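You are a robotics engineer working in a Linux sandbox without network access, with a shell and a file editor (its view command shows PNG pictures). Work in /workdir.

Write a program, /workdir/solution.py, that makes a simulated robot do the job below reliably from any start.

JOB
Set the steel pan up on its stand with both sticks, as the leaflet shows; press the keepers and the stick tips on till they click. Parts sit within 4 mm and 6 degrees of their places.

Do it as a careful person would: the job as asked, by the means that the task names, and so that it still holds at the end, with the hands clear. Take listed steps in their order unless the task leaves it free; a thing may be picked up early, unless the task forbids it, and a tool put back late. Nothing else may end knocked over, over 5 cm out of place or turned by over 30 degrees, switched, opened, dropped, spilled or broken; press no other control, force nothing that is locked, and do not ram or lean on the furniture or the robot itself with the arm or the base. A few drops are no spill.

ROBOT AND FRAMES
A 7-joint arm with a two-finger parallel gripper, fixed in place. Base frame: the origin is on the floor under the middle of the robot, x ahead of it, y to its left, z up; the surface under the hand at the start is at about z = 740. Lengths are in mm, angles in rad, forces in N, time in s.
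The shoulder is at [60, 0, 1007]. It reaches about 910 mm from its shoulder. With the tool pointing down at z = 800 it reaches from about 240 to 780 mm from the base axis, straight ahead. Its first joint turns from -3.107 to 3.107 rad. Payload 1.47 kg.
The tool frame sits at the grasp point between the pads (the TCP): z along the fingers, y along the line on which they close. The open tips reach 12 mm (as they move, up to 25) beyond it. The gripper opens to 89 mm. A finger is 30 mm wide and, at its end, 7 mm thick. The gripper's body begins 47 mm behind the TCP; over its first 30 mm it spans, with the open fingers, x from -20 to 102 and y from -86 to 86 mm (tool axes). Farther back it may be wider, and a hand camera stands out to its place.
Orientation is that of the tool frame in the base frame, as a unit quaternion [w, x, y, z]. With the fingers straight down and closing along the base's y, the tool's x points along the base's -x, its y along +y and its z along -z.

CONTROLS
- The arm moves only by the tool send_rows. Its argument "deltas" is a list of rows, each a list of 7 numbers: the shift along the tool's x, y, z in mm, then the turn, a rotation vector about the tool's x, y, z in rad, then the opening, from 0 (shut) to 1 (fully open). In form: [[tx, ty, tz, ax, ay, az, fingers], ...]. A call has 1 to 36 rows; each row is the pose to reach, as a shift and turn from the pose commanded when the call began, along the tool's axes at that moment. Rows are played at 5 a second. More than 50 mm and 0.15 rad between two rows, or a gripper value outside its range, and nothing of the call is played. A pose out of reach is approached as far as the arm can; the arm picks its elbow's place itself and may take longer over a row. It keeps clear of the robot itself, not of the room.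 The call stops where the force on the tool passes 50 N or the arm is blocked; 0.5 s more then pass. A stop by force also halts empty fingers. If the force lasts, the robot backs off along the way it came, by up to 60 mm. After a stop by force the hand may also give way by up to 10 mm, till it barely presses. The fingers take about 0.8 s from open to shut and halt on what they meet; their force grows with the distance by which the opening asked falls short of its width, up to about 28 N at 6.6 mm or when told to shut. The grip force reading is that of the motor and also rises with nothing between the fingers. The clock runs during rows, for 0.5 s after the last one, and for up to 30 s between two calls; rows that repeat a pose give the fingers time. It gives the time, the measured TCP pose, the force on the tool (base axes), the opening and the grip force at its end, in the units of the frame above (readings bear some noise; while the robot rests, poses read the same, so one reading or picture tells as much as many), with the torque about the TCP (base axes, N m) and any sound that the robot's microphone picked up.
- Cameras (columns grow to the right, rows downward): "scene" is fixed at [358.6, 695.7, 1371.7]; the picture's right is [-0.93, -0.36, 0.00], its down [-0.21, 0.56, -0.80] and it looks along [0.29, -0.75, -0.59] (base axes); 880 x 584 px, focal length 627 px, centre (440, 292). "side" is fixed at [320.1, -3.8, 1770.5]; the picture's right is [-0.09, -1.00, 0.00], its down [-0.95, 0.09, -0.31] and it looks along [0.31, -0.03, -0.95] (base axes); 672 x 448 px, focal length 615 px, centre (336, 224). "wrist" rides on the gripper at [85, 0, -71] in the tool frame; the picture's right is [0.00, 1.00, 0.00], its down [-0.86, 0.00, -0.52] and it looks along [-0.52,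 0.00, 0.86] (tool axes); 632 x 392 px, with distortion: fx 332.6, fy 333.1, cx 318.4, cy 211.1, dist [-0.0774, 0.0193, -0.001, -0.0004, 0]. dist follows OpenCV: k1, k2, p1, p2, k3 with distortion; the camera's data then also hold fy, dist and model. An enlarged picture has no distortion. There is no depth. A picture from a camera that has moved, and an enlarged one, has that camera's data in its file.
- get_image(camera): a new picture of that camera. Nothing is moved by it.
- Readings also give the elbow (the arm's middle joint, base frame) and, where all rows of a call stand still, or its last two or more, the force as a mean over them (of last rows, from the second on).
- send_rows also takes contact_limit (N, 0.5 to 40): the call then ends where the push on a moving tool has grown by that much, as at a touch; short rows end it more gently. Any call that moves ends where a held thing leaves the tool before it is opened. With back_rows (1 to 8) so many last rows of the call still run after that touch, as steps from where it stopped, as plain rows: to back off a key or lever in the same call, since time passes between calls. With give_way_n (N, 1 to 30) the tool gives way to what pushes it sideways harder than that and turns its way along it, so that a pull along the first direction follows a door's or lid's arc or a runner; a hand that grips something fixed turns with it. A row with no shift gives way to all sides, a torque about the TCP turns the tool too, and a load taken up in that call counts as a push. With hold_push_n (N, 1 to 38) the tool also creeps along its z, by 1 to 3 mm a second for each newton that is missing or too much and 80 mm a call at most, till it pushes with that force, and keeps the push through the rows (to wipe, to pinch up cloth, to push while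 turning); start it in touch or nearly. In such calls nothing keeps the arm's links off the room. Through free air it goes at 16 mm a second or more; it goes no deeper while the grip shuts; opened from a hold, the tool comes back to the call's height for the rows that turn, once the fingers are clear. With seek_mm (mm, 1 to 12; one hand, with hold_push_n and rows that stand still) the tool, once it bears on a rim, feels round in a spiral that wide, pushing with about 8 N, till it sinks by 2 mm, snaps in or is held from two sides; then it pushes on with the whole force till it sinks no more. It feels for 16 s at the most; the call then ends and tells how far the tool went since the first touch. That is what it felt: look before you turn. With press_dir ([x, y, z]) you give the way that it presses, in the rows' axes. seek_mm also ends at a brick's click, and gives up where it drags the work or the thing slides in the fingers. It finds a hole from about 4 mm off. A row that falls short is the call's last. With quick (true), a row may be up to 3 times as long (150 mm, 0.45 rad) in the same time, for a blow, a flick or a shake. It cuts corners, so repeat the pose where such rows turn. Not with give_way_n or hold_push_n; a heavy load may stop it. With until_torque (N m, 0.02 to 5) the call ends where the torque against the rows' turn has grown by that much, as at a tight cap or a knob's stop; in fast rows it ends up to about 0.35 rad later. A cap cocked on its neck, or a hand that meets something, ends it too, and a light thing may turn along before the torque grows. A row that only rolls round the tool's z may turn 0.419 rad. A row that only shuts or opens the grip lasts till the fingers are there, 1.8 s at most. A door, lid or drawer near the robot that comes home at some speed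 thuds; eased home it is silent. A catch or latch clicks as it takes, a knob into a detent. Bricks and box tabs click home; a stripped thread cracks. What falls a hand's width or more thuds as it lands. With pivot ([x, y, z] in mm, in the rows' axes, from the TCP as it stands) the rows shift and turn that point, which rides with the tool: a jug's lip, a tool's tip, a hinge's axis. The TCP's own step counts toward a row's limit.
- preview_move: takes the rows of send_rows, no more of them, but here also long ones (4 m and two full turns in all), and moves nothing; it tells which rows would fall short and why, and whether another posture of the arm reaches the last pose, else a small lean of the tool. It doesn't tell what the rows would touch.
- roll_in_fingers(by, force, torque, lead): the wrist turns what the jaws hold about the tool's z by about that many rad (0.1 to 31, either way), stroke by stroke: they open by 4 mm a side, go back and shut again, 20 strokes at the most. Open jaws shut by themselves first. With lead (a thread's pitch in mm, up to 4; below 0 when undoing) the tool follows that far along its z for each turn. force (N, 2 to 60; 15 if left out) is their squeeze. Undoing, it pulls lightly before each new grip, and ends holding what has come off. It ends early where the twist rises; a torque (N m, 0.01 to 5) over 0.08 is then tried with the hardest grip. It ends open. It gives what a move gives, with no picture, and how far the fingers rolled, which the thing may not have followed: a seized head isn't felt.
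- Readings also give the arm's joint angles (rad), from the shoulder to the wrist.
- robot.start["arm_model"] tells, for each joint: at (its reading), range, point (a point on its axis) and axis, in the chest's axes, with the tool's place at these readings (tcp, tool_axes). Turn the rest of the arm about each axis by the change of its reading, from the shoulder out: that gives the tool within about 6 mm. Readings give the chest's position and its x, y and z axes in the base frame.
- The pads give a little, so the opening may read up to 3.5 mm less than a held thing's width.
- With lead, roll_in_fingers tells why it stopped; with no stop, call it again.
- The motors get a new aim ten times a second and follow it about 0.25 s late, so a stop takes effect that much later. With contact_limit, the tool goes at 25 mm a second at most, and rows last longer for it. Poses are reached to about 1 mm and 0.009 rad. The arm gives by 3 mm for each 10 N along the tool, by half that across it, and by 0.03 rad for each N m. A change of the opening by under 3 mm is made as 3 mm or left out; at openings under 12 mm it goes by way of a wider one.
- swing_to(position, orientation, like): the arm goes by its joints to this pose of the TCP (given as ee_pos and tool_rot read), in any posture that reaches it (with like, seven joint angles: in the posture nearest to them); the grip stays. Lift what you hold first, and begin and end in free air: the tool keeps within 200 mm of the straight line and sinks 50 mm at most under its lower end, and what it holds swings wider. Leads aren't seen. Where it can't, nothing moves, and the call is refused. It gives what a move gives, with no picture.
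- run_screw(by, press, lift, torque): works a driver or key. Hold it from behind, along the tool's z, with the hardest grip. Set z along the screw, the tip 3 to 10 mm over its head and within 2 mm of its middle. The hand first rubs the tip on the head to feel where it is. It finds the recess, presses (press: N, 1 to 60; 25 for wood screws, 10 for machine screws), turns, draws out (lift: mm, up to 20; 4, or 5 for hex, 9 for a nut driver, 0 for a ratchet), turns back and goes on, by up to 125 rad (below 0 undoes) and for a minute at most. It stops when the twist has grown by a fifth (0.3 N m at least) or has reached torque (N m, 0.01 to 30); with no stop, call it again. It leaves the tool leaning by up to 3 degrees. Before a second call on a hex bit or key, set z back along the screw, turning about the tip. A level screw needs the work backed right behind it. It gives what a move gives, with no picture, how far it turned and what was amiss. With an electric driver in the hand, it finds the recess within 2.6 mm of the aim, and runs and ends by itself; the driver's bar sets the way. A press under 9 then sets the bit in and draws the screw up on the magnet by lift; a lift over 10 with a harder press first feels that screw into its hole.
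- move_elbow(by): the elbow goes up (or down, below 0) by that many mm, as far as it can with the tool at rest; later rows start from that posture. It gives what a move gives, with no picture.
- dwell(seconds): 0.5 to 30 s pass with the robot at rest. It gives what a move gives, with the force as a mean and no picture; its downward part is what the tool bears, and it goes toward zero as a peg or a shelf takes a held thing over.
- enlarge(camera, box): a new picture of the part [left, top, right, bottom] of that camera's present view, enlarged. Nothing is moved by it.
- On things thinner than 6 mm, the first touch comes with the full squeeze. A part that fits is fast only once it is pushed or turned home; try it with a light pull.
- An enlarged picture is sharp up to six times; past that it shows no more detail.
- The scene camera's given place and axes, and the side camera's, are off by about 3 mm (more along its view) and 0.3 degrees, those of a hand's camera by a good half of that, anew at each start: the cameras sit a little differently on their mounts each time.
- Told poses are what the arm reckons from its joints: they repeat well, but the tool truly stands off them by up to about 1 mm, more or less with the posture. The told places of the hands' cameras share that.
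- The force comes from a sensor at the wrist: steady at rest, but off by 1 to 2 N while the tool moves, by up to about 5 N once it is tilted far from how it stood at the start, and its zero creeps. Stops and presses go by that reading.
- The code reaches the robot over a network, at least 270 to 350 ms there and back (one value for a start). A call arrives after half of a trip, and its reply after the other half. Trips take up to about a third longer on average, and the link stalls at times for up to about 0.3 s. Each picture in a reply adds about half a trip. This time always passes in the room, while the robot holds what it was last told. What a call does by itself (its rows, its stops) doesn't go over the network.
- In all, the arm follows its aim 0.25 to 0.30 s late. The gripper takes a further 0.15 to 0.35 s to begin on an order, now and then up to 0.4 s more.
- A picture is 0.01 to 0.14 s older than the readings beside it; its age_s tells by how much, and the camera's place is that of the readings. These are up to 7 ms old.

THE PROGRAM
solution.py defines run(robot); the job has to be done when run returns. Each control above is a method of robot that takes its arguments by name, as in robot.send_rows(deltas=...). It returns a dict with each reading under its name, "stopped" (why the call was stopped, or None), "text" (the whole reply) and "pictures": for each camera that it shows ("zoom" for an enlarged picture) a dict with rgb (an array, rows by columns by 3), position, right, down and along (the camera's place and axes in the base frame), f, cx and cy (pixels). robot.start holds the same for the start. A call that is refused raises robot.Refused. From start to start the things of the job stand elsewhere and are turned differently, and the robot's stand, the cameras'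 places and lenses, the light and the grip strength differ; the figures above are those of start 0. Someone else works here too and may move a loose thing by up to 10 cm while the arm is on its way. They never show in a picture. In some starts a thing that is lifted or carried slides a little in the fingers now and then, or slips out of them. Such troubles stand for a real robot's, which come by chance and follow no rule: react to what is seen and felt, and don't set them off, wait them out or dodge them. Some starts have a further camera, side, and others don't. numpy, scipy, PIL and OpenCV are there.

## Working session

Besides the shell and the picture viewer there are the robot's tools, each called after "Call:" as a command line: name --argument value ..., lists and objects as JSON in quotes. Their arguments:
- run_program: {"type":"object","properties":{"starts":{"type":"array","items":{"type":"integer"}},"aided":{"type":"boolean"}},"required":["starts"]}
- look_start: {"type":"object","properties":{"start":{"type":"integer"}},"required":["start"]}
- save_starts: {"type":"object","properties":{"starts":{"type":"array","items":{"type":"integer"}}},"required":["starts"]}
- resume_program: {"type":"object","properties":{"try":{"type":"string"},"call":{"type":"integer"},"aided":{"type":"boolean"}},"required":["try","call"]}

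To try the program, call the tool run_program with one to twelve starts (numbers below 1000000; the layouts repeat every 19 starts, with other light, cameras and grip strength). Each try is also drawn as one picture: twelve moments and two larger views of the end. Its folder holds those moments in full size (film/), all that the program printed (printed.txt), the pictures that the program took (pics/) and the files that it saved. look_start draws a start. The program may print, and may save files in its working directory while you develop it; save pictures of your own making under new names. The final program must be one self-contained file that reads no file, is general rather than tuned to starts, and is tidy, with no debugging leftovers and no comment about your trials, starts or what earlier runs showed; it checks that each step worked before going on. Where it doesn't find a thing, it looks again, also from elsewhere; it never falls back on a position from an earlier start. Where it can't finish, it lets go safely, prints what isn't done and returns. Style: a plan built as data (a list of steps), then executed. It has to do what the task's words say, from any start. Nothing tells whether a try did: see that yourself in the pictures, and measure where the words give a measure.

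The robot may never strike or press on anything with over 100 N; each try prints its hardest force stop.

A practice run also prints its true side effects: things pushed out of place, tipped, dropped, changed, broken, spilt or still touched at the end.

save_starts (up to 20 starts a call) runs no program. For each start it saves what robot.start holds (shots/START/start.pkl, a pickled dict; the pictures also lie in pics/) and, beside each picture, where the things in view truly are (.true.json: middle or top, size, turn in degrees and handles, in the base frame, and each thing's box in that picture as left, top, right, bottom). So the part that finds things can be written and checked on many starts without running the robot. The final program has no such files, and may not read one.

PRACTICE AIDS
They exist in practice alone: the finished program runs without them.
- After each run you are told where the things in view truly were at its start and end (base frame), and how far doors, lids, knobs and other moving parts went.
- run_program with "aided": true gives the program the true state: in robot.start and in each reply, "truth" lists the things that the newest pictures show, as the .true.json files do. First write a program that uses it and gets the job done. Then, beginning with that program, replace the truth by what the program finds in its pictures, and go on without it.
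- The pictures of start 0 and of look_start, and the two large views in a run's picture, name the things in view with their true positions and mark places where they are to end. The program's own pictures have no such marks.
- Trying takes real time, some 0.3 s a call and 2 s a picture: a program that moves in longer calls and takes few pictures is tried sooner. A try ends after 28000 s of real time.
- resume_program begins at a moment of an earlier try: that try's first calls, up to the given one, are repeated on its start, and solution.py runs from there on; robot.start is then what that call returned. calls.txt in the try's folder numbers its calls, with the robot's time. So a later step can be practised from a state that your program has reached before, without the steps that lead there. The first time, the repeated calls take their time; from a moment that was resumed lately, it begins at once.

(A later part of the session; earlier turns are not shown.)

```bash
cd /workdir; cat src/30_parts.py src/40_arm.py; cat dev.py; cat res.sh mkresume.sh summ.sh
```

```text
# ---------------------------------------------------------------- the parts (origin: middle of the underside)

SOCKETS = [shift(112, 0, 20), shift(-112, 0, 20)]
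HOLDERS = [shift(148, -38, 20), shift(-148, -38, 20)]
POST_SLEEVES = [shift(-90, 0, 12), shift(-30, 0, 12)]
STICK_SLEEVES = [shift(35, 0, 12), shift(90, 0, 12)]
HALVES = [turn(), turn(z=np.pi)]
UPRIGHT, ON_FACE, ON_EDGE, UPSIDE_DOWN = turn(), turn(y=np.pi / 2), turn(x=np.pi / 2), turn(x=np.pi)
ASLANT = turn(x=55 * DEG)        # a flat part that is let go like this falls flat
POST_HEIGHT, STICK_HEIGHT, PIN_HEIGHT, SLOT_FLOOR = 166.0, 135.0, 86.0, 140.0

PLINTH = Shape(block(164.85, 57.7, 0, 19.2),
               *[sleeve((14, 19), (8.35, 13.35), 0, 32, 1.5, at=T) for T in SOCKETS],
               *[sleeve((10.4, 10.4), (5.4, 5.4), 0, 30, 1.6, 20, T) for T in HOLDERS])
RACK = Shape(block(110, 32, 0, 11.2),
             *[sleeve((16, 21), (8.6, 13.7), 0, 23.5, 1.5, at=T) for T in POST_SLEEVES],
             *[sleeve((11.4, 11.4), (5.5, 5.5), 0, 24, 1.6, 20, T) for T in STICK_SLEEVES])
POST = Shape(Solid([(0, 0, 0), (6.8, 11.8, 0), (8, 13, 1.2), (8, 13, SLOT_FLOOR), (0, 0, SLOT_FLOOR)]),
             *[Solid([(0, 0, SLOT_FLOOR), (8, 4.25, SLOT_FLOOR), (8, 4.25, 163.5), (6.7, 1.9, POST_HEIGHT),
                      (0, 0, POST_HEIGHT)], at=shift(y=y)) for y in (-8.75, 8.75)])
EYE = [(16, 20, 0), (16, 20, 12), (10.3, 15.3, 12), (8.8, 13.75, 10.4), (8.8, 13.75, 1.6), (10.3, 15.3, 0), (16, 20, 0)]
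BRACE = Shape(block(96, 12, 0, 12), *[Solid(EYE, at=T @ shift(112)) for T in HALVES])
DRUM = lathed([(0, 0), (90, 0), (90, 54.7), (90.9, 55), (90.9, 56), (89, 58.3), (0, 43)], 48)
PIN = [(0, 92.7), (3.5, 92.7), (3.5, 123), (5.2, 123), (6.7, 124.5), (6.7, 127), (0, 127)]
PAN = Shape(DRUM, *[block(1.2, 12, 56, 102, at=T @ shift(91.5)) for T in HALVES],
            *[lathed(PIN, 12, T @ shift(z=PIN_HEIGHT) @ turn(y=np.pi / 2)) for T in HALVES])
KEEPER = Shape(Solid([(0, 0, 11.5), (8.3, 13.3, 11.5), (8.3, 13.3, 0), (11.4, 16.4, 0), (11.4, 16.4, 16.8),
                      (0, 0, 16.8)]))
STICK = Shape(lathed([(0, 0), (3.8, 0), (5, 1.2), (5, 133.8), (3.8, STICK_HEIGHT), (0, STICK_HEIGHT)], 20))
TIP = Shape(lathed([(0, 16.3), (5.2, 16.3), (5.2, 0), (9.5, 0), (9.5, 17.3), (7.1, 19.7), (0, 21)], 20))


def tip_depth(opening):
    """How far the fingers reach beyond the TCP."""
    return np.sqrt(55 ** 2 - (opening / 2 - 9) ** 2) - 29.85


def fingers(opening, filled=False):
    """The two fingers in the tool's frame: pad, plate and rib, each filled in up to the pad's face if so asked."""
    solids = []
    for half in HALVES:
        at = half @ shift(0, opening / 2, tip_depth(opening)) @ turn(x=-np.pi / 2)
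        solids += [block(14.7, 18.7, 0, 2, at=at @ shift(y=19.2), corner=2.75),
                   block(16, 19.5, 0 if filled else 2, 7, at=at @ shift(y=19.5), corner=2.8),
                   block(7.5, 20, 0 if filled else 7, 14, at=at @ shift(y=30.6))]
    return Shape(*solids)


def knuckles(opening):
    return [block(14, opening / 2 + 23, -24, tip_depth(opening) - 38), block(14, min(86, opening / 2 + 48), -55, -24)]


HAND_BODY = [block(25, 54, -77, -47), block(38, 55, -150, -77), block(45, 45, -290, -150),
             block(12, 22, -125, -77, at=shift(-50)), block(34, 20, -104, -62, at=shift(74))]


@dataclass(eq=False)
class Grip:
    """A way to hold a thing."""
    pose: np.ndarray             # of the tool, in the thing's frame
    width: float                 # between the pads
    cost: float = 0.0


def side_grips(head, width, half, slants):
    """Grips for a thing that is not upright. It has a face half from its axis, towards head, which it may lie on.

    A slant is the fingers' angle from the thing's downward axis, the height on it that they reach to, and a cost."""
    grips = []
    for angle, end, cost in slants:
        for camera in HALVES:
            tool = hand(0, angle * DEG) @ camera
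            x, _, z = apply(tool, fingers(width).points).T
            reach = z.min() if angle < 90 else z.max() if angle > 90 else 0
            pose = turn(z=head) @ shift(half - 1.2 - x.max() if angle < 180 else 0, 0, end - reach) @ tool
            grips.append(Grip(pose, width, 150 + cost))
    return grips


@dataclass(frozen=True)
class Skew:
    """How the fingers may come in off a grip where there is no room for it; the part gives way as they close."""
    yaw: float = 0.0
    roll: float = 0.0
    back: float = 0.0

    @property
    def cost(self):
        return 100 * (abs(self.yaw) + abs(self.roll)) + 8 * self.back

    def of(self, tool):
        return turned(tool, turn(z=self.yaw) @ tool @ turn(x=self.roll), [0, 0, 18]) @ shift(z=-self.back)


SQUARE = Skew()
YAWS = tuple(Skew(yaw=a * DEG) for a in (-55, -30, 30, 55))
ROLLS = tuple(Skew(roll=a * DEG, back=back) for a in (-45, -25, -12, 0, 12, 25, 45) for back in (0, 4, 7))


@dataclass(eq=False)
class Kind:
    """A sort of thing: its looks, and the ways to hold it."""
    name: str
    shape: Shape
    colours: tuple
    turns: list                  # turns about its upright that leave it the same
    grips: list = ()
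    rests: list = (UPRIGHT,)     # the ways it can be laid on a level top
    mark: tuple = ()             # points and their colours, which tell how it is turned
    skews: tuple = (SQUARE, *YAWS)
    hollow: bool = False         # whether it is a cap, open at its underside
    soft: bool = False

    @property
    def sag(self):
        """How far it can slide down in the fingers and still be held."""
        return min(0.7 * np.ptp(self.shape.points[:, 2]), 42)

    def resting(self, rest):
        """The pose in which it lies that way on the plane z = 0, its middle over the origin."""
        T = rest @ shift(*-self.shape.middle)
        return shift(z=-apply(T, self.shape.points)[:, 2].min()) @ T

    def with_low_grips(self):
        """Add grips that get at a small thing from all sides and from aslant, however it lies."""
        for rest, head, tilt in product(self.rests, (0, 90, 180, 270), (0, 30, 45, 58)):
            if head and abs(rest[2, 2]) > 0.5 and len(self.turns) > 2:
                continue
            lying, tool = turn(z=head * DEG) @ self.resting(rest), hand(0, tilt * DEG)
            width = round(np.ptp(apply(lying, self.shape.points)[:, 1]))
            x, _, z = min(apply(tool, fingers(width).points), key=lambda point: point[2])
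            self.grips.append(Grip(inv(lying) @ shift(-x if tilt else 0, 0, 2 - z) @ tool, width, 200 + tilt))
        return self


ALL_ROUND = [turn(z=a * DEG) for a in range(0, 360, 15)]
METAL = ("grey", "black", "wood", "red")
POST_SLANTS = [(35, 85, 60), (45, 62, 0), (55, 62, 0), (45, 100, 120),
               (90, 76, 0), (90, 45, 30), (90, 110, 30), (90, 14, 80), (90, 148, 80), (130, 104, 120), (130, 50, 160)]
BRACE_HOLDS = [(27, 30.5, 25, 0), (27, 30.5, -15, 60), (10, 28.5, 0, 80), (10, 28.5, 45, 90), (10, 28.5, -45, 90),
               (0, 26.5, 0, 120)]
STICK_SLANTS = [(35, 55, 10), (45, 55, 0), (55, 55, 0), (45, 90, 80),
                (90, 68, 0), (90, 35, 20), (90, 100, 20), (90, 10, 50), (90, 125, 50), (130, 90, 80), (130, 40, 100)]
KEEPER_SLANTS = [(35, 1.2, 0), (55, 1.2, 0), (90, 8.4, 0), (125, 15.6, 0), (145, 15.6, 0), (180, 14, 0)]
TIP_SLANTS = [(35, -8, 0), (55, -11, 0), (90, 9, 0), (125, 24, 0), (145, 22, 0), (180, 18, 0)]

PLINTH_KIND = Kind("plinth", PLINTH, ("black",), HALVES,
                   mark=(np.concatenate([s.points[20:60] for s in PLINTH.solids[3:]]), ("wood", "yellow", "orange")))
RACK_KIND = Kind("rack", RACK, ("wood", "yellow", "blue"), HALVES)
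POST_KIND = Kind("fork post", POST, ("yellow",), HALVES,
                 [*[Grip(shift(z=148) @ hand(np.pi / 2, a * DEG) @ shift(z=-6), 16, 0.6 * a) for a in range(0, 50, 7)],
                  *side_grips(0, 26, 8, POST_SLANTS), *side_grips(np.pi / 2, 16, 13, POST_SLANTS)],
                 [UPRIGHT, ON_FACE, ON_EDGE])
BRACE_KIND = Kind("brace", BRACE, ("green",), HALVES,
                  [*[Grip(shift(x, 0, z) @ hand(0, a * DEG), 24, cost) for a, z, x, cost in BRACE_HOLDS],
                   *[Grip(shift(x, 22, 6) @ inv(ON_EDGE) @ hand(0, a * DEG) @ camera, 12, 150 + abs(x))
                     for x, a, camera in product((0, -45, 45), (0, -25, 25), HALVES)]],
                  [UPRIGHT, ON_EDGE, ASLANT], skews=YAWS + ROLLS)
PAN_KIND = Kind("pan", PAN, METAL, HALVES,
                [Grip(shift(x, 21.4, 92.5) @ hand(-np.pi / 2), 2.4, cost) for x, cost in ((-91.5, 0), (91.5, 60))],
                mark=(np.array([[x * side, 0, PIN_HEIGHT] for x in range(98, 127, 2) for side in (1, -1)]), METAL))
KEEPER_KIND = Kind("keeper", KEEPER, ("black",), HALVES,
                   [Grip(shift(z=27.5) @ hand(), 33), Grip(shift(z=27.5) @ hand(np.pi / 2), 23, 80),
                    *side_grips(0, 33, 11.4, KEEPER_SLANTS), *side_grips(np.pi / 2, 23, 16.4, KEEPER_SLANTS)],
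                   [UPRIGHT, ON_FACE, ON_EDGE, UPSIDE_DOWN], hollow=True).with_low_grips()
STICK_KIND = Kind("stick", STICK, ("wood", "blue"), ALL_ROUND,
                  [*[Grip(shift(z=119) @ hand(0, a * DEG) @ shift(z=-6), 10, 0.5 * a) for a in (0, 8, 16, 24)],
                   *side_grips(0, 10, 5, STICK_SLANTS)],
                  [ON_FACE], (np.array([[0, 0, z] for z in range(15, 45, 3)]), ("blue",)))
TIP_KIND = Kind("stick tip", TIP, ("orange",), ALL_ROUND,
                [Grip(shift(z=28) @ hand(), 19), *side_grips(0, 19, 9.5, TIP_SLANTS)],
                [UPRIGHT, ON_FACE, UPSIDE_DOWN], hollow=True, soft=True).with_low_grips()
COUNTS = {PAN_KIND: 1, BRACE_KIND: 1, POST_KIND: 2, STICK_KIND: 2, KEEPER_KIND: 2, TIP_KIND: 2}
RACK_SEATS = {POST_KIND: POST_SLEEVES, STICK_KIND: STICK_SLEEVES}


@dataclass(eq=False)
class Thing:
    """A thing that has been found."""
    kind: Kind
    pose: np.ndarray
    seat: np.ndarray = None      # its place on the plinth, once it is mounted

    @property
    def middle(self):
        return apply(self.pose, self.kind.shape.middle)

    @property
    def upended(self):
        """Its pose if it were turned end for end."""
        return self.pose @ shift(z=2 * self.kind.shape.middle[2]) @ UPSIDE_DOWN

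    @property
    def racked(self):
        return self.kind in RACK_SEATS and self.seat is None and self.pose[2, 2] > 0.97

    def mark_shown(self, views):
        points, colours = self.kind.mark
        return colour_share([view.labels_at(apply(self.pose, points)) for view in views], colours)

    def hollow_shown(self, views):
        """How much more the underside looks like a hole, darker than its rim, than the top does."""
        points, shades = self.kind.shape.skin[0], []
        rim = points[points[:, 2] == 0]
        for end in (self.pose, self.upended):
            seen = [np.median(view.light_at(apply(end, 0.92 * rim)))
                    - np.percentile(view.light_at(apply(end, 0.4 * rim)), 25)
                    for view in views if unit((end - view.pose)[:3, 3]) @ end[:3, 2] > 0.3]
            shades.append(np.clip(max(seen, default=0.12), 0, 0.32))
        return shades[0] - shades[1]


# ---------------------------------------------------------------- the arm

class Trouble(Exception):
    """A step did not go as planned."""


FULL_OPENING = 89.0
SHOULDER = np.array([60.0, 0.0, 1007.0])
POSTURE = [0, 0, 0, 1.7, 0, 1.4, 0]


def between(A, B, share):
    step = untwist(inv(A) @ B)
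    return A @ twist(step * share)


def divide(poses, step, angle=0.13):
    """Poses along the straight lines through these, at most a step apart; the first one is left out."""
    out = []
    for A, B in zip(poses, poses[1:]):
        move = untwist(inv(A) @ B)
        count = int(np.ceil(max(np.linalg.norm(move[:3]) / step, np.linalg.norm(move[3:]) / angle, 1)))
        out += [A @ twist(move * k / count) for k in range(1, count + 1)]
    return out


class Arm:
    """The robot's controls in terms of poses in the base frame, and its newest readings."""

    def __init__(self, robot):
        self.robot = robot
        self.clicked = False
        self.note(robot.start)
        self.aim = self.pose         # the pose last commanded
        self.opening = self.width    # the opening last commanded

    def note(self, reply):
        w, x, y, z = reply["tool_rot"]
        self.pose = shift(*reply["ee_pos"]) @ turn(*Rotation.from_quat([x, y, z, w]).as_rotvec())
        self.width = reply["gripper_width"]
        self.force = np.array(reply["contact_force"], float)
        self.joints = np.array(reply["joint angles"], float)
        self.clicked |= any(line.startswith("heard") and ("snap" in line or "click" in line)
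                            for line in reply["text"].splitlines())

    @property
    def wrist_flipped(self):
        return abs(self.joints[4]) > 2.3 or self.joints[5] < -0.2

    @property
    def elbow_aside(self):
        return abs(self.joints[2]) > 1.2

    def play(self, poses, **options):
        """Go through the poses, a row each; returns why the arm stopped early, if it did."""
        for first in range(0, len(poses), 36):
            batch = poses[first:first + 36]
            rows = [[*untwist(inv(self.aim) @ T).tolist(), self.opening / FULL_OPENING] for T in batch]
            try:
                reply = self.robot.send_rows(deltas=rows, **options)
            except self.robot.Refused as refusal:
                return f"the move is refused: {refusal}"
            self.note(reply)
            if reply["stopped"] or "out of reach" in reply["text"]:
                self.aim = self.pose
                return reply["stopped"] or "the pose is out of reach"
            # out of touch, the measured pose keeps rounding from adding up in the aim
            pressing = self.force[2] > 2
            self.aim = batch[-1] if pressing else between(batch[-1], self.pose, 0.3)
        return None

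    def move(self, *poses, step=40.0, **options):
        return self.play(divide([self.aim, *poses], step), **options)

    def grip(self, opening):
        self.opening = opening
        for _ in range(5):
            if not self.play([self.aim] * 2):
                return

    def swing(self, T):
        x, y, z, w = Rotation.from_matrix(T[:3, :3]).as_quat()
        try:
            self.note(self.robot.swing_to(position=T[:3, 3].tolist(), orientation=[w, x, y, z], like=POSTURE))
        except self.robot.Refused as refusal:
            print(f"The arm keeps its posture: {refusal}")
        self.aim = self.pose


# ======== development hooks (not part of the final program)
import pickle, time, os
np.set_printoptions(precision=2, suppress=True, linewidth=220)
_L = open('log.txt', 'w')
def log(*a): print(*a, file=_L, flush=True)
_S = dict(n=0, calls=0, pic=None, w=None)
def _wrap(cls, name, fn):
    old = getattr(cls, name); setattr(cls, name, lambda *a, **k: fn(old, *a, **k))
def _note(old, s, r):
    old(s, r); o = r['stopped']
    known = ('time_s', 'ee_pos', 'tool_rot', 'contact_force', 'wrist_torque', 'gripper_width', 'grip_force', 'joint angles', 'elbow', 'chest', 'mean force', 'stopped in', 'joints allow')
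    extra = [l for l in r['text'].split('\n') if l and not l.startswith(known)]
    log('  mv %.0fs' % r['time_s'], r['ee_pos'], 'F', r['contact_force'], 'M', r['wrist_torque'], 'w', r['gripper_width'], r['grip_force'], 'j', s.joints[[0, 2, 4, 5, 6]].round(1), (o or '').replace("the force on the tool changed by as much as was asked; the commanded pose now lies on the row's line, as far along as the tool got", 'touch')[:200], extra or '')
    _S['t'] = r['time_s']
_wrap(Arm, 'note', _note)
def _look(old, s):
    v = old(s); _S['n'] += 1; v.n = _S['n']; return v
_wrap(Scene, 'look', _look)
def _overlay(view, things):
    im = np.clip(view.rgb[..., ::-1] * 1.3, 0, 255).astype(np.uint8)
    im = getattr(view, 'im', cv2.resize(im, None, fx=2, fy=2, interpolation=cv2.INTER_CUBIC)); view.im = im
    for shape, T, others in things:
        t = Trace(view, shape, T, 1, others)
        for p, a, w, pk, pl in zip(t.at, t.across, t.weight, t.peaks, t.places):
            d = np.array([-a[1], a[0]]) * w * 2.5; ok = (pk * (abs(pl) < 1.5)).max() > 0.3
            P = lambda q: tuple(int(v) for v in np.rint(((q + .5) * 2 - .5) * 16))
            cv2.line(im, P(p - d), P(p + d), (0, 255, 0) if ok else (255, 0, 255), 1, cv2.LINE_AA, 4)
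    cv2.putText(im, str(view.n), (8, 30), 0, 1, (255, 255, 255), 2)
    cv2.imwrite('o%03d.jpg' % view.n, im, [1, 80])
def _fit(old, s, thing, views, *a, **k):
    p, sup, merit = old(s, thing, views, *a, **k); d = untwist(inv(thing.pose) @ p); _S['fit'] = (d, sup); _S['col'] = -1
    if _S.get('ident'): _S['hyp'].append((p, sup, merit)); return p, sup, merit
    for v in views: _overlay(v, [(thing.kind.shape, inv(v.pose) @ p, [(o.kind.shape, inv(v.pose) @ o.pose) for o in s.things if o is not thing])])
    return p, sup, merit
_wrap(Scene, 'fit', _fit)
def _shows(old, *a, **k): _S['col'] = r = old(*a, **k); return r
_wrap(Scene, 'shows', _shows)
def _locate(old, s, thing, views, *a, **k):
    r = old(s, thing, views, *a, **k); d, sup = _S['fit']
    if len(views) < 3: log('  see', [v.n for v in views], thing.kind.name, 'OK' if r else 'NO', d[:3].round(1), (d[3:] / DEG).round(1), 'sup %.2f col %.2f' % (sup, _S['col']), 'at', thing.pose[:3, 3].round(1))
    return r
_wrap(Scene, 'locate', _locate)
def _say(name):
    def f(old, s, *a, **k):
        log(name.upper(), *[getattr(x, 'name', '') for x in a], 'cpu %.0f' % time.process_time())
        try: return old(s, *a, **k)
        except Trouble as t: log('  TROUBLE in', name, t); raise
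    return f
for _n in ('perform', 'pick', 'insert', 'recover', 'press', 'check', 'look_around', 'set_down', 'inspect', 'unwind'):
    if hasattr(Worker, _n): _wrap(Worker, _n, _say(_n))
def _tool(T): return '%s tilt %.0f cam %+.1f j %s over %.0f' % (T[:3, 3].round(), np.arccos(-T[2, 2].clip(-1, 1)) / DEG, T[2, 0], np.round(wrist_joints(T), 1), overreach(T))
def _choose(old, s, step, pl):
    m = old(s, step, pl); T = m.skew.of(m.part.pose @ m.start_turn @ m.grip.pose)
    E = (s.scene.plinth.pose @ step.seat if m.rest is None else m.rest) @ m.end_turn @ m.grip.pose
    log('  chose grip', step.kind.grips.index(m.grip), 'cost %.0f' % m.cost + (' SKEW %.0f %.0f %.0f' % (m.skew.yaw / DEG, m.skew.roll / DEG, m.skew.back) if m.skew != SQUARE else '') + ' open %.0f' % m.opening, _tool(T), '-> seat' if m.rest is None else '-> REST up %s' % m.rest[2, :3].round(), _tool(E)); return m
_wrap(Worker, 'choose', _choose)
def _route(old, s, A, B, *a):
    r = old(s, A, B, *a); log('  route', [T[:3, 3].round().astype(int).tolist() for T in r], 'gap %.0f' % min(s.gap(T) for T in divide([A, *r], 18))); return r
_wrap(Room, 'route', _route)

_KINDS = {k.name: k for k in (PLINTH_KIND, RACK_KIND, POST_KIND, BRACE_KIND, PAN_KIND, KEEPER_KIND, STICK_KIND, TIP_KIND)}
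class _P(pickle.Pickler):
    def persistent_id(s, o):
        if isinstance(o, Kind): return o.name
        if o is Thing: return 'Thing'
        if o is Move: return 'Move'
        if o is Skew: return 'Skew'
        if isinstance(o, Grip): return next((k.name, k.grips.index(o)) for k in _KINDS.values() if o in k.grips)
        if o is _S['w'].arm.robot: return 'robot'
def _dump(w, tag):
    _S['w'] = w; n = _S['calls']
    with open('state%03d.pkl' % n, 'wb') as f: _P(f).dump(dict(w.__dict__, arm=None, scene=None, _scene=dict(w.scene.__dict__, arm=None), _opening=w.arm.opening))
    log('STATE', n, tag)
def _load(robot, data):
    import io
    class U(pickle.Unpickler):
        def persistent_load(s, k): return robot if k == 'robot' else _KINDS[k[0]].grips[k[1]] if isinstance(k, tuple) else _KINDS.get(k) or globals()[k]
        def find_class(s, m, n): return globals()[n] if n in ('Thing', 'Move') else super().find_class(m, n)
    d = U(io.BytesIO(data)).load(); w = Worker(robot)
    w.scene.__dict__.update(d.pop('_scene'), arm=w.arm); w.arm.opening = d.pop('_opening'); w.__dict__.update(d, arm=w.arm, scene=w.scene)
    return w
class _Count:
    def __init__(s, r): s.r = r
    def __getattr__(s, n):
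        a = getattr(s.r, n)
        if n in ('start', 'Refused') or not callable(a): return a
        def f(*x, **k): _S['calls'] += 1; return a(*x, **k)
        return f
_wrap(Arm, '__init__', lambda old, s, r: old(s, _Count(r)))
def _dumper(name):
    def f(old, s, *a, **k):
        try: _dump(s, name)
        except Exception as e: log('no dump', e)
        return old(s, *a, **k)
    return f
for _n in ('perform', 'insert', 'recover'):
    if hasattr(Worker, _n): _wrap(Worker, _n, _dumper(_n))

def _play(old, s, poses, **k):
    r = old(s, poses, **k)
    if not r: log('  err', untwist(inv(shift(*poses[-1][:3, 3])) @ s.pose @ inv(shift(*-poses[-1][:3, 3]) @ poses[-1]))[:3].round(1), (untwist(inv(poses[-1]) @ s.pose)[3:] / DEG).round(2))
    return r
_wrap(Arm, 'play', _play)
def _lower(old, s, *a):
    r = old(s, *a); log('  SHORT %.1f' % r); return r
_wrap(Worker, 'lower', _lower)
def _push(old, s, home):
    r = old(s, home); log('  PUSHED', r, '%.1f' % (s.arm.pose - home)[2, 3]); return r
_wrap(Worker, 'push_on', _push)
def _pack(scene, views): return dict(things=[(t.kind.name, t.pose, t.seat) for t in scene.things], table=scene.table, ground=np.packbits(scene.ground),
    views=[dict(v.__dict__, rgb=cv2.imencode('.png', v.rgb.astype(np.uint8))[1], covers=None, im=None, labels=None) for v in views])
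_identify, _patches = identify, patches
def identify(scene, kind, centre, views, *e):
    pickle.dump(dict(_pack(scene, views), kind=kind.name, centre=centre), open('ident%03d.pkl' % views[0].n, 'wb'))
    _S['ident'], _S['hyp'] = True, []; t0 = time.process_time()
    t = _identify(scene, kind, centre, views, *e); _S['ident'] = False
    log('  IDENT', [v.n for v in views], kind.name, 'near', centre.round(), '->', t and (t.middle.round(1), 'up', t.pose[2, :3].round(2), 'z axis', t.pose[:3, 2].round(2)), '%.1fs' % (time.process_time() - t0),
        ' '.join('%.2f/%.0f' % h[1:] for h in _S['hyp'][1::2]))
    if t:
        for v in views: _overlay(v, [(kind.shape, inv(v.pose) @ t.pose, [(o.kind.shape, inv(v.pose) @ o.pose) for o in scene.things])])
    return t
def patches(scene, kind, views):
    pickle.dump(dict(_pack(scene, views), kind=kind.name), open('patch%03d_%s.pkl' % (views[-1].n, kind.name[-3:]), 'wb'))
    r = list(_patches(scene, kind, views)); log('  PATCHES', kind.name, [c.round().tolist() for c in r]); return r
def _sits(old, s, step, part):
    r = old(s, step, part); m = untwist(inv(s.scene.seated(part, step.seat)) @ part.pose)
    if np.linalg.norm(m[:3]) < 30: log('  SITS', step.name, r, m[:3].round(1), (m[3:] / DEG).round(1))
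    return r
_wrap(Worker, 'sits', _sits)

def _sight(old, s, view):
    _S['ident'], _S['hyp'] = True, []; g = s.grasp
    old(s, view); _S['ident'] = False; p = s.move.part
    log('  HELD', view.n, p.kind.name, ' '.join('%.2f/%.0f' % h[1:] for h in _S['hyp'][:4]), 'SLID %s' % untwist(s.grasp @ inv(g)).round(2) if g is not s.grasp else '')
    _overlay(view, [(p.kind.shape, inv(view.pose) @ p.pose, [])])
_wrap(Worker, 'sight_part', _sight)

def _wayup(old, s, T, rise):
    r = old(s, T, rise)
    if np.linalg.norm((r[1] - r[0])[:3, 3]) > 1: log('  DRAWN', (r[1] - r[0])[:3, 3].round())
    return r
_wrap(Room, 'way_up', _wayup)
#!/bin/bash
# res.sh RUN STATE NSTEPS [drop list] : dev build that goes on from a saved state
cd /workdir; sed "s/@WANT@/${4:-none}/" inject.py | sed "s/for w in WANT\]/for w in WANT if w != 'none']/" > /tmp/t1.py
cat >> /tmp/t1.py <<PY

def run(robot):
    w = _load(robot, _DATA); _S['n'] = 0
    left = [s for s in PLAN if not any(np.allclose(t.seat, s.seat) for t in w.scene.mounted())][:$3]
    while left and w.achieve(left[0]): left.pop(0)
    w.head_for(PARK); print('left', [s.name for s in left])
PY
bash mkresume.sh runs/$1 $2 /tmp/t1.py
#!/bin/bash
# mkresume.sh runs/xxx N test.py : dev build with state N embedded as _DATA, test.py defines run()
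cd /workdir
python3 - "$1" "$2" <<'PY' > /tmp/state.py
import sys,base64
d=open('%s/state%03d.pkl'%(sys.argv[1],int(sys.argv[2])),'rb').read()
print("import base64,zlib\n_DATA=zlib.decompress(base64.b64decode(%r))"%base64.b64encode(__import__('zlib').compress(d)).decode())
PY
cat /tmp/state.py $3 > /tmp/extra.py; bash build.sh /tmp/extra.py
#!/bin/bash
# summ.sh NNN : compact digest of the logs of one run_program call
for d in $(ls -d /workdir/runs/$1_start* | sort -t t -k3 -n); do
  echo "== ${d##*/} short:$(grep SHORT $d/log.txt | awk '{printf " %.0f",$2}') snaps $(grep -c 'heard.*snap' $d/log.txt) maxF $(grep -o 'F \[[^]]*\]' $d/log.txt | tr -d 'F[],' | awk '{f=sqrt($1*$1+$2*$2+$3*$3); if(f>m)m=f} END{printf "%.0f",m}')"
  grep -E " NO |heard|stopped|reach|TROUBLE in (pick|insert|check|press|look|put|recover)" $d/log.txt | grep -v -E "sup 0.00|touch|snap" | sed -E 's/ M \[[^]]*\]//' | cut -c1-${2:-170} | head -${3:-8}
done
```

```bash
cd /workdir; ls runs | tail -30; ls runs/052_start1027; tail -40 runs/052_start1027/log.txt; tail -30 runs/052_start1027/calls.txt
```

```text
053_start1034
053_start1035
053_start1036
053_start1037
053_start1038
053_start1039
053_start1040
053_start1041
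053_start1042
053_start1043
053_start1044
053_start1045
054_start1045
055_start1045
056_start1045
057_start1043
057_start1045
058_start1045
058_start230
058_start231
058_start232
058_start233
059_start234
059_start235
059_start236
059_start237
060_start234
060_start235
060_start236
060_start238
calls.txt
film
film.png
log.txt
o003.jpg
o004.jpg
o005.jpg
o006.jpg
o007.jpg
o008.jpg
o009.jpg
o010.jpg
o011.jpg
o012.jpg
o013.jpg
o014.jpg
o015.jpg
o016.jpg
o017.jpg
o018.jpg
o019.jpg
o020.jpg
o021.jpg
o022.jpg
o023.jpg
o024.jpg
o025.jpg
o026.jpg
o027.jpg
o028.jpg
o029.jpg
o030.jpg
o031.jpg
o032.jpg
o033.jpg
o034.jpg
o035.jpg
o036.jpg
o037.jpg
o038.jpg
o039.jpg
o040.jpg
o041.jpg
o042.jpg
o043.jpg
o044.jpg
o045.jpg
o046.jpg
o047.jpg
o048.jpg
o049.jpg
o050.jpg
o051.jpg
o052.jpg
o053.jpg
o054.jpg
o055.jpg
o056.jpg
o057.jpg
o058.jpg
o059.jpg
pics
printed.txt
solution.py
state004.pkl
state019.pkl
state027.pkl
state035.pkl
state043.pkl
state051.pkl
state059.pkl
state067.pkl
state076.pkl
state086.pkl
state102.pkl
state112.pkl
state128.pkl
state136.pkl
state146.pkl
state154.pkl
state162.pkl
state172.pkl
state182.pkl
state191.pkl
  HELD 57 stick tip 1.00/9 1.00/7 0.31/-11 1.00/9 
  see [57] plinth OK [-0.1 -0.  -0.2] [-0. -0. -0.] sup 0.88 col 0.83 at [577.6 -22.8 740. ]
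  see [57] stick OK [-0.  0.  0.] [-0.  -0.2 -0. ] sup 0.89 col 0.83 at [517.  117.4 760. ]
  mv 464s [517.7, 117.5, 919.8] F [-0.4, -0.1, 1.8] M [0.02, -0.06, -0.01] w 18.4 5.2 j [ 0.   0.2 -0.   1.   1.2] stopped in row 13: touch 
  SHORT 12.5
  mv 466s [517.5, 117.4, 919.8] F [-0.6, 0.1, 0.9] M [0.0, -0.09, 0.0] w 18.4 25.8 j [ 0.   0.2 -0.   1.   1.2]  
  err [-0.2 -0.1  0. ] [-0.  0. -0.]
  mv 469s [518.8, 117.2, 912.4] F [-0.7, 0.2, 1.8] M [-0.03, -0.07, 0.0] w 18.4 26.1 j [ 0.   0.2 -0.   0.9  1.2] stopped in row 11: touch 
  PUSHED True 5.1
  mv 470s [518.9, 117.2, 912.3] F [-0.5, 0.3, 0.5] M [-0.05, -0.07, 0.0] w 26.4 0.1 j [ 0.   0.2 -0.   0.9  1.2]  
  err [ 0.1  0.  -0.1] [-0. -0.  0.]
  mv 474s [518.4, 117.1, 971.6] F [-0.6, 0.4, 0.5] M [-0.07, -0.1, 0.0] w 26.4 0.0 j [ 0.   0.2 -0.   1.1  1.1]  
  err [ 0.3  0.1 -0.8] [-0.  0.  0.]
CHECK left stick tip  cpu 31
  see [58] plinth OK [ 0.4  0.2 -0.2] [ 0.  -0.   0.1] sup 0.73 col 0.83 at [577.9 -23.2 740. ]
  see [58] stick tip OK [-2.4 -0.2  3.8] [ 0.1 -0.1  0. ] sup 1.00 col 0.92 at [515.4 118.6 882.5]
  SITS left stick tip True [-2.4 -0.2  3.8] [ 0.1 -0.1  0. ]
PRESS left stick tip  cpu 31
  mv 476s [518.4, 117.1, 971.5] F [-0.4, 0.2, 0.4] M [-0.04, -0.06, 0.0] w 0.0 22.7 j [ 0.   0.2 -0.   1.1  1.1]  
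  err [ 0.2  0.1 -0.6] [-0.  0.  0.]
  route [[517, 118, 962], [516, 118, 953], [515, 119, 943]] gap 15
  mv 479s [515.2, 119.2, 941.9] F [-0.5, 0.3, 0.5] M [-0.04, -0.08, 0.0] w 0.0 22.9 j [ 0.   0.2 -0.   1.  -0. ]  
  err [-0.1  0.6 -1. ] [-0.01  0.11  0.05]
  mv 483s [518.7, 119.3, 929.1] F [-0.8, -0.1, 2.2] M [-0.01, -0.12, 0.0] w 0.0 22.3 j [ 0.   0.2 -0.   1.   0. ] stopped in row 17: touch 
  mv 484s [515.4, 118.9, 932.8] F [-0.6, 0.1, 0.3] M [0.0, -0.1, 0.0] w 0.0 22.8 j [ 0.   0.2 -0.   1.   0. ]  
  err [ 0.1  0.3 -1.1] [ 0.13 -0.1   0.07]
  mv 489s [521.9, 119.6, 924.1] F [-1.1, 0.1, 3.8] M [-0.05, -0.07, 0.0] w 0.0 22.5 j [ 0.   0.2 -0.   0.9  0. ] stopped in row 22: touch ['heard: snap']
  mv 491s [515.3, 118.5, 931.7] F [-0.4, 0.1, 0.4] M [-0.02, -0.05, 0.0] w 0.0 23.1 j [ 0.   0.2 -0.   1.   0. ]  
  err [-0.  -0.1 -2.2] [ 0.14 -0.21  0.18]
  mv 493s [515.2, 118.8, 987.1] F [-1.1, 0.5, 0.3] M [-0.07, -0.15, 0.0] w 0.0 22.0 j [ 0.   0.2  0.   1.2 -0. ]  
  err [-0.1  0.2 -0.8] [ 0.13 -0.1   0.18]
CHECK left stick tip  cpu 31
  see [59] plinth OK [-0.3 -1.3 -0.1] [ 0.  -0.  -0.1] sup 0.98 col 0.75 at [576.6 -23.1 740. ]
  see [59] stick tip OK [ 0.8  2.8 -2.5] [ 0.  -0.1  0. ] sup 1.00 col 0.96 at [518.7 118.3 876.2]
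  SITS left stick tip True [ 0.8  2.8 -2.5] [ 0.  -0.1  0. ]
  route [[490, 0, 1080]] gap 30
  mv 495s [489.7, 0.1, 1079.0] F [-1.0, 0.3, 0.7] M [-0.05, -0.07, -0.02] w 0.0 22.3 j [-0.1  0.   0.   0.8 -0. ]  
  err [-0.3  0.1 -1. ] [ 0.17  0.02 -0.19]
  mv 498s [490.0, 0.4, 1079.2] F [-1.0, 0.2, 0.9] M [-0.03, -0.07, -0.01] w 88.8 0.1 j [-0.1  0.1  0.   0.8 -0. ]  
  err [ 0.1  0.4 -0.5] [ 0.01  0.01 -0.16]
182 433.6 s get_image
183 439.5 s send_rows
184 441.1 s send_rows
185 441.4 s get_image
186 443.3 s send_rows
187 443.6 s get_image
188 446.7 s send_rows
189 449.5 s send_rows
190 450.8 s send_rows
191 453.8 s send_rows
192 457.2 s send_rows
193 457.5 s get_image
194 459.9 s send_rows
195 460.2 s get_image
196 463.9 s send_rows
197 465.6 s send_rows
198 468.6 s send_rows
199 470.3 s send_rows
200 473.5 s send_rows
201 473.9 s get_image
202 476.0 s send_rows
203 478.8 s send_rows
204 482.9 s send_rows
205 484.2 s send_rows
206 489.4 s send_rows
207 490.9 s send_rows
208 492.9 s send_rows
209 493.2 s get_image
210 495.4 s send_rows
211 497.5 s send_rows
```

```bash
cd /workdir; cat src/60_paths.py src/65_moves.py
```

```text
# ---------------------------------------------------------------- keeping clear and within reach

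LIFT, HOVER, DRAW = 30.0, 10.0, 70.0


def wrist_of(T):
    """Where the forearm ends for this pose of the tool."""
    axis = T[:3, 2]
    point = T[:3, 3] - 247 * axis
    out = point - SHOULDER - (point - SHOULDER) @ axis * axis
    return point - 76 * out / np.linalg.norm(out)


def wrist_joints(T):
    """About how the wrist's joints stand with the elbow up: the forearm's twist, the bend and the hand's roll."""
    axis, wrist = T[:3, 2], wrist_of(T) - SHOULDER
    for _ in range(2):
        length, outward = np.linalg.norm(wrist), unit(wrist * [1, 1, 0])
        pitch = np.arcsin(wrist[2] / length) - np.arccos(min(1, (length ** 2 + 34700) / (702 * length))) - 0.223
        forearm = np.cos(pitch) * outward + np.sin(pitch) * UP
        out = unit(forearm - forearm @ axis * axis)
        wrist = T[:3, 3] - 247 * axis - 76 * out - SHOULDER
    under = np.sin(pitch) * outward - np.cos(pitch) * UP
    return (np.arccos(np.clip(unit(axis - forearm @ axis * forearm) @ under, -1, 1)),
            np.arccos(np.clip(forearm @ axis, -1, 1)), np.arccos(np.clip(out @ T[:3, 0], -1, 1)))


def cramp(T):
    """How much a pose strains the wrist's joints; from 1 on it is too much."""
    forearm, bend, roll = wrist_joints(T)
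    flip = max(0, forearm - 0.5) * (0.45 - bend) / 0.2
    return max(0, flip, (forearm - 1.4) / 0.6, (0.25 - bend) / 0.25, (roll - 2.4) / 0.4) + roll / 50


def overreach(T):
    """By how much a pose is too far from the robot, or too near to it."""
    arm = wrist_of(T) - SHOULDER
    inward = max(0.0, -unit(arm[:2]) @ T[:2, 2])
    return max(0.0, np.linalg.norm(arm) + 40 * inward - 643, 280 - np.linalg.norm(T[:2, 3]))


def bearing(T):
    return np.arctan2(*(wrist_of(T) - SHOULDER)[1::-1])


def pulled_in(T, by):
    return shift(-by * np.cos(bearing(T)), -by * np.sin(bearing(T))) @ T


def unwound(A, B, pivot):
    """Poses from A to B along which the pivot goes straight and the hand rolls the way that its last joint can."""
    head, goal = [bearing(T) + wrap(np.arctan2(T[0, 1], -T[1, 1]) - bearing(T)) for T in (A, B)]
    return [turned(shift(*apply(B, pivot) * s - apply(A, pivot) * s) @ A,
                   turn(z=head + (goal - head) * s) @ between(turn(z=-head) @ A, turn(z=-goal) @ B, s), pivot)
            for s in np.linspace(0, 1, 2 + int(2 * abs(goal - head)))[1:]]


def ways(A, B, pivot):
    """Ways from A to B: out towards the robot, across on a slope or at some height, and in again."""
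    low, top = sorted((A[2, 3], B[2, 3]))
    for pulls in (*product((0, 70, 140, 210), (0, 70)), (0, 140), (140, 140), (-30, 0), (0, -30)):
        first, last = [pulled_in(T, by) for T, by in zip((A, B), pulls)]
        for first in (first, turned(first, B, pivot)) if pulls[0] else (first,):
            yield [A, *unwound(A, first, pivot), *unwound(first, last, pivot), B]
            for height in (low, *(top + np.array([0, 20, 45, 70, 100, 135, 175, 220]))):
                over = [shift(z=height - T[2, 3]) @ T for T in (first, last)]
                out, back = [max(pair, key=lambda T: T[2, 3]) for pair in zip((first, last), over)]
                yield [A, *unwound(A, out, pivot), over[0], *unwound(*over, pivot), back, B]


class Room:
    """Tells how clear of the things around it the hand is, with a load (shape, pose in the tool) if it has one."""

    def __init__(self, points, table, opening, load=None):
        self.points, self.table = points, table
        boxes = [(s.at, s) for s in (*fingers(opening, True).solids, *knuckles(opening), *HAND_BODY)]
        boxes += [(load[1] @ s.at, s) for s in load[0].solids] if load else []
        self.frames = np.array([inv(T @ shift(*(s.low + s.high) / 2)) for T, s in boxes])
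        self.halves = np.array([(s.high - s.low) / 2 for _, s in boxes])
        self.pivot = apply(load[1], load[0].middle) if load else np.zeros(3)
        self.tips = fingers(opening).points
        self.bulk = np.concatenate([s.points for s in (*knuckles(opening), *HAND_BODY)]
                                   + ([apply(load[1], load[0].points)] if load else []))
        corners = np.concatenate([apply(T @ inv(s.at), s.points) for T, s in boxes])
        self.low, self.high = corners.min(0) - 30, corners.max(0) + 30

    def gap(self, T):
        """The least distance to anything, up to 30 mm; below 0 where they would meet."""
        local = apply(inv(T), self.points)
        local = local[((local > self.low) & (local < self.high)).all(1)]
        beyond = np.abs(self.frames[:, :3, :3] @ local.T + self.frames[:, :3, 3:]) - self.halves[..., None]
        gaps = np.linalg.norm(np.maximum(beyond, 0), axis=1) + np.minimum(beyond.max(1), 0)
        wrist = wrist_of(T)
        forearm = SHOULDER + 120 * UP - wrist
        high = self.points[self.points[:, 2] > wrist[2] - 130] - wrist
        along = np.clip(high @ forearm / (forearm @ forearm), 0, 1)
        return min(gaps.min(initial=30), np.linalg.norm(high - along[:, None] * forearm, axis=1).min(initial=82) - 52,
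                   apply(T, self.bulk)[:, 2].min() - self.table)

    def strain(self, T):
        """How bad a pose is to work in; infinite if it can't be used."""
        if T[2, 2] > -0.45 or abs(T[2, 1]) > 0.65 or apply(T, self.tips)[:, 2].min() < self.table - 1.5:
            return np.inf
        over, joints = overreach(T), cramp(T)
        gap = self.gap(T) if over < 6 and joints < 1 else -np.inf
        if gap < -1.5:
            return np.inf
        return 0.2 * max(0, 14 - gap) ** 2 + 100 * (gap < 0.5) + 25 * over + 100 * joints + 100 * abs(T[2, 1])

    def visit(self, T, rise, backs=(0,)):
        """The strain of reaching in to a pose and rising from it, after drawing back by one of backs."""
        strain = self.strain(T)
        if np.isfinite(strain):
            strain += min(back + self.strain(shift(z=rise) @ T @ shift(z=-back)) for back in backs)
            strain += max(0, 5 - self.gap(T @ shift(z=-30))) ** 2
        return strain

    def way_up(self, T, rise):
        """The poses that lift a load clear; where something is over it, they draw it out from there first."""
        def risk(way):
            gap = min(self.gap(pose) for pose in divide(way, 6))
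            return 100 * max(0, 3 - gap) + 25 * overreach(way[-1]) + np.linalg.norm((way[1] - way[0])[:3, 3])

        first = shift(z=6) @ T
        outs = [first @ shift(z=-back) for back in (0, DRAW / 2, DRAW)]
        outs += [shift(by * np.cos(a), by * np.sin(a)) @ first for by in (25, 55) for a in np.arange(8) * np.pi / 4]
        return min(([first, out, shift(z=rise - 6) @ out] for out in outs), key=risk)

    def route(self, A, B, clearance=None):
        """The best way from A to B that keeps clear; given a map of clearance, it keeps low over the open table."""
        def price(way):
            points = np.array([apply(T, self.pivot) for T in way])
            along, toll = np.linspace(points[:-1], points[1:], 12), np.zeros((12, len(way) - 1))
            if clearance is not None:
                toll += 0.015 * (along[..., 2] - points[:, 2].min())
                toll += np.maximum(60 - clearance[cells_of(along)], 0) ** 2 / 900
            return np.linalg.norm(np.diff(points, axis=0), axis=1) @ (1 + toll.mean(0))

        ends = [(T[:3, 3], self.gap(T) - 1.5, overreach(T) + 1) for T in (A, B)]
        best, chosen = 8000.0, None
        for way in sorted(ways(A, B, self.pivot), key=price):
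            cost = price(way)
            for T in divide(way, 18, 0.15) if cost < best else ():
                wanted = min(25, *[gap + 0.15 * np.linalg.norm(T[:3, 3] - at) for at, gap, _ in ends])
                gap = self.gap(T)
                cost += 0.3 * max(0, wanted - gap) ** 2 + 8000 * (gap < min(wanted, 3))
                cost += 300 * max(0, overreach(T) - max(over for _, _, over in ends)) + 1000 * max(0, cramp(T) - 1)
                if cost >= best:
                    break
            if cost < best:
                best, chosen = cost, way
        if chosen is None:
            raise Trouble("there is no clear way")
        return [T for before, T in zip(chosen, chosen[1:]) if not np.allclose(before, T)] or [B]


# ---------------------------------------------------------------- choosing how to take a part

SLACKS = ((18, 0), (9, 30), (5, 70))     # how much wider than a part the fingers open, and at what cost


@dataclass(eq=False)
class Move:
    """The next move of a part: to its seat, or else to a rest from which it can be taken better."""
    cost: float
    part: Thing
    grip: Grip
    opening: float = 0.0         # of the fingers on their way to it
    skew: Skew = SQUARE
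    start_turn: np.ndarray = None    # the part's own turns that suit the grip at the two ends
    end_turn: np.ndarray = None
    rest: np.ndarray = None

    @property
    def tool(self):
        return self.skew.of(self.part.pose @ self.grip.pose)


class Planner:
    """Finds the move that leaves the hand most room; a failed grip is the less likely to be chosen again."""

    def __init__(self, scene):
        self.scene = scene
        self.tried = []
        self.blanks = 0              # how often it has found no move at all

    def rooms(self, *skip):
        """A function that gives the room of the empty hand by its opening."""
        points = self.scene.obstacles(*skip)
        return cache(lambda opening: Room(points, self.scene.table, opening))

    def strains(self, kind, poses, slack, rise, skip):
        """For a part at each pose and each grip: the least strain over the part's turns, and which turn gives it."""
        room = self.rooms(*skip)
        table = np.array([[[room(grip.width + slack).visit(pose @ spin @ grip.pose, rise + kind.sag)
                            for spin in kind.turns] for grip in kind.grips] for pose in poses])
        return table.min(2), table.argmin(2)

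    def rests(self, part):
        """Poses in which a part could be laid on the bare table: a few roomy spots for each way and direction."""
        kind, spots = part.kind, GRID[::6, ::6].reshape(-1, 2)
        clearance = self.scene.clearance(self.scene.obstacles(part))
        remote = np.abs(np.linalg.norm(spots, axis=1) - 520) / 6 + np.linalg.norm(spots - part.middle[:2], axis=1) / 20
        for rest, angle in product(kind.rests, range(0, 360, 30)):
            if angle and abs(rest[2, 2]) > 0.9 and len(kind.turns) > 2:
                continue
            pose = turn(z=angle * DEG) @ kind.resting(rest)
            room = clearance[cells_of(spots[:, None] + apply(pose, kind.shape.skin[0][::3])[:, :2])].min(1)
            cost = np.where(room > 20, remote - np.minimum(room, 70), np.inf)
            for _ in range(3):
                if np.isfinite(cost.min()):
                    spot = spots[cost.argmin()]
                    yield shift(*spot, self.scene.table + 1) @ pose
                    cost[np.linalg.norm(spots - spot, axis=1) < 130] = np.inf

    def takes(self, part, skews):
        """For each grip, the best way to take the part by it."""
        kind, room, moves = part.kind, self.rooms(part), []
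        points = apply(part.pose, kind.shape.skin[0])
        for grip in kind.grips:
            best = Move(np.inf, part, grip)
            laden = Room(room(0).points, self.scene.table, grip.width, (kind.shape, inv(grip.pose)))
            for spin, skew in product(kind.turns, skews):
                tool, width = skew.of(part.pose @ spin @ grip.pose), grip.width
                if skew != SQUARE:
                    x, y, z = np.abs(apply(inv(tool), points)).T
                    width = round(2 * y[(x < 17) & (z < 27)].max(initial=width / 2))
                for slack, cost in SLACKS if width < FULL_OPENING - 18 else ():
                    cost += grip.cost + skew.cost + 60 * self.tried[:-1].count(grip)
                    if cost < best.cost:
                        cost += room(width + slack).visit(tool, LIFT + kind.sag, (0, DRAW))
                    if cost < best.cost and (skew == SQUARE or laden.gap(tool) > -3):
                        best = Move(cost, part, grip, width + slack, skew, spin)
            moves.append(best)
        return moves

    def next_move(self, part, home, depth, skip):
        """The best move for a part that is to end at home; skip are things that the hand may come close to there."""
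        kind, takes = part.kind, self.takes(part, [SQUARE])
        best = min(takes, key=lambda take: take.cost)
        if best.cost > best.grip.cost + 130 and not part.racked:
            takes = self.takes(part, kind.skews)
        here = np.array([take.cost for take in takes])
        (there,), (turns,) = self.strains(kind, [home], 8, depth + HOVER, [part, *skip])
        total = here + there + [0 if take.skew == SQUARE else np.inf for take in takes]
        g = total.argmin()
        direct = replace(takes[g], cost=total[g], end_turn=kind.turns[turns[g]])
        rests = list(self.rests(part)) if direct.cost > 520 and np.isfinite(here.min()) else []
        if not rests:
            return direct
        costs, turns = self.strains(kind, rests, 18, LIFT, [part])
        taking = costs + [grip.cost for grip in kind.grips]
        aslant = [np.isclose(rest[2, 2], ASLANT[2, 2]) for rest in rests]
        onward = np.where(aslant, 100, (taking + there).min(1))
        onward = np.minimum(onward, (taking + (costs + onward[:, None]).min(0)).min(1) + 200)
        middles = np.array([apply(rest, kind.shape.middle) for rest in rests])
        onward += np.linalg.norm(middles - part.middle, axis=1) / 10 + 3 * (middles[:, 2] - self.scene.table)
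        total = here + costs + onward[:, None] + 200
        r, g = np.unravel_index(total.argmin(), total.shape)
        by_rest = replace(takes[g], cost=total[r, g], end_turn=kind.turns[turns[r, g]], rest=rests[r])
        return min(direct, by_rest, key=lambda move: move.cost)
```

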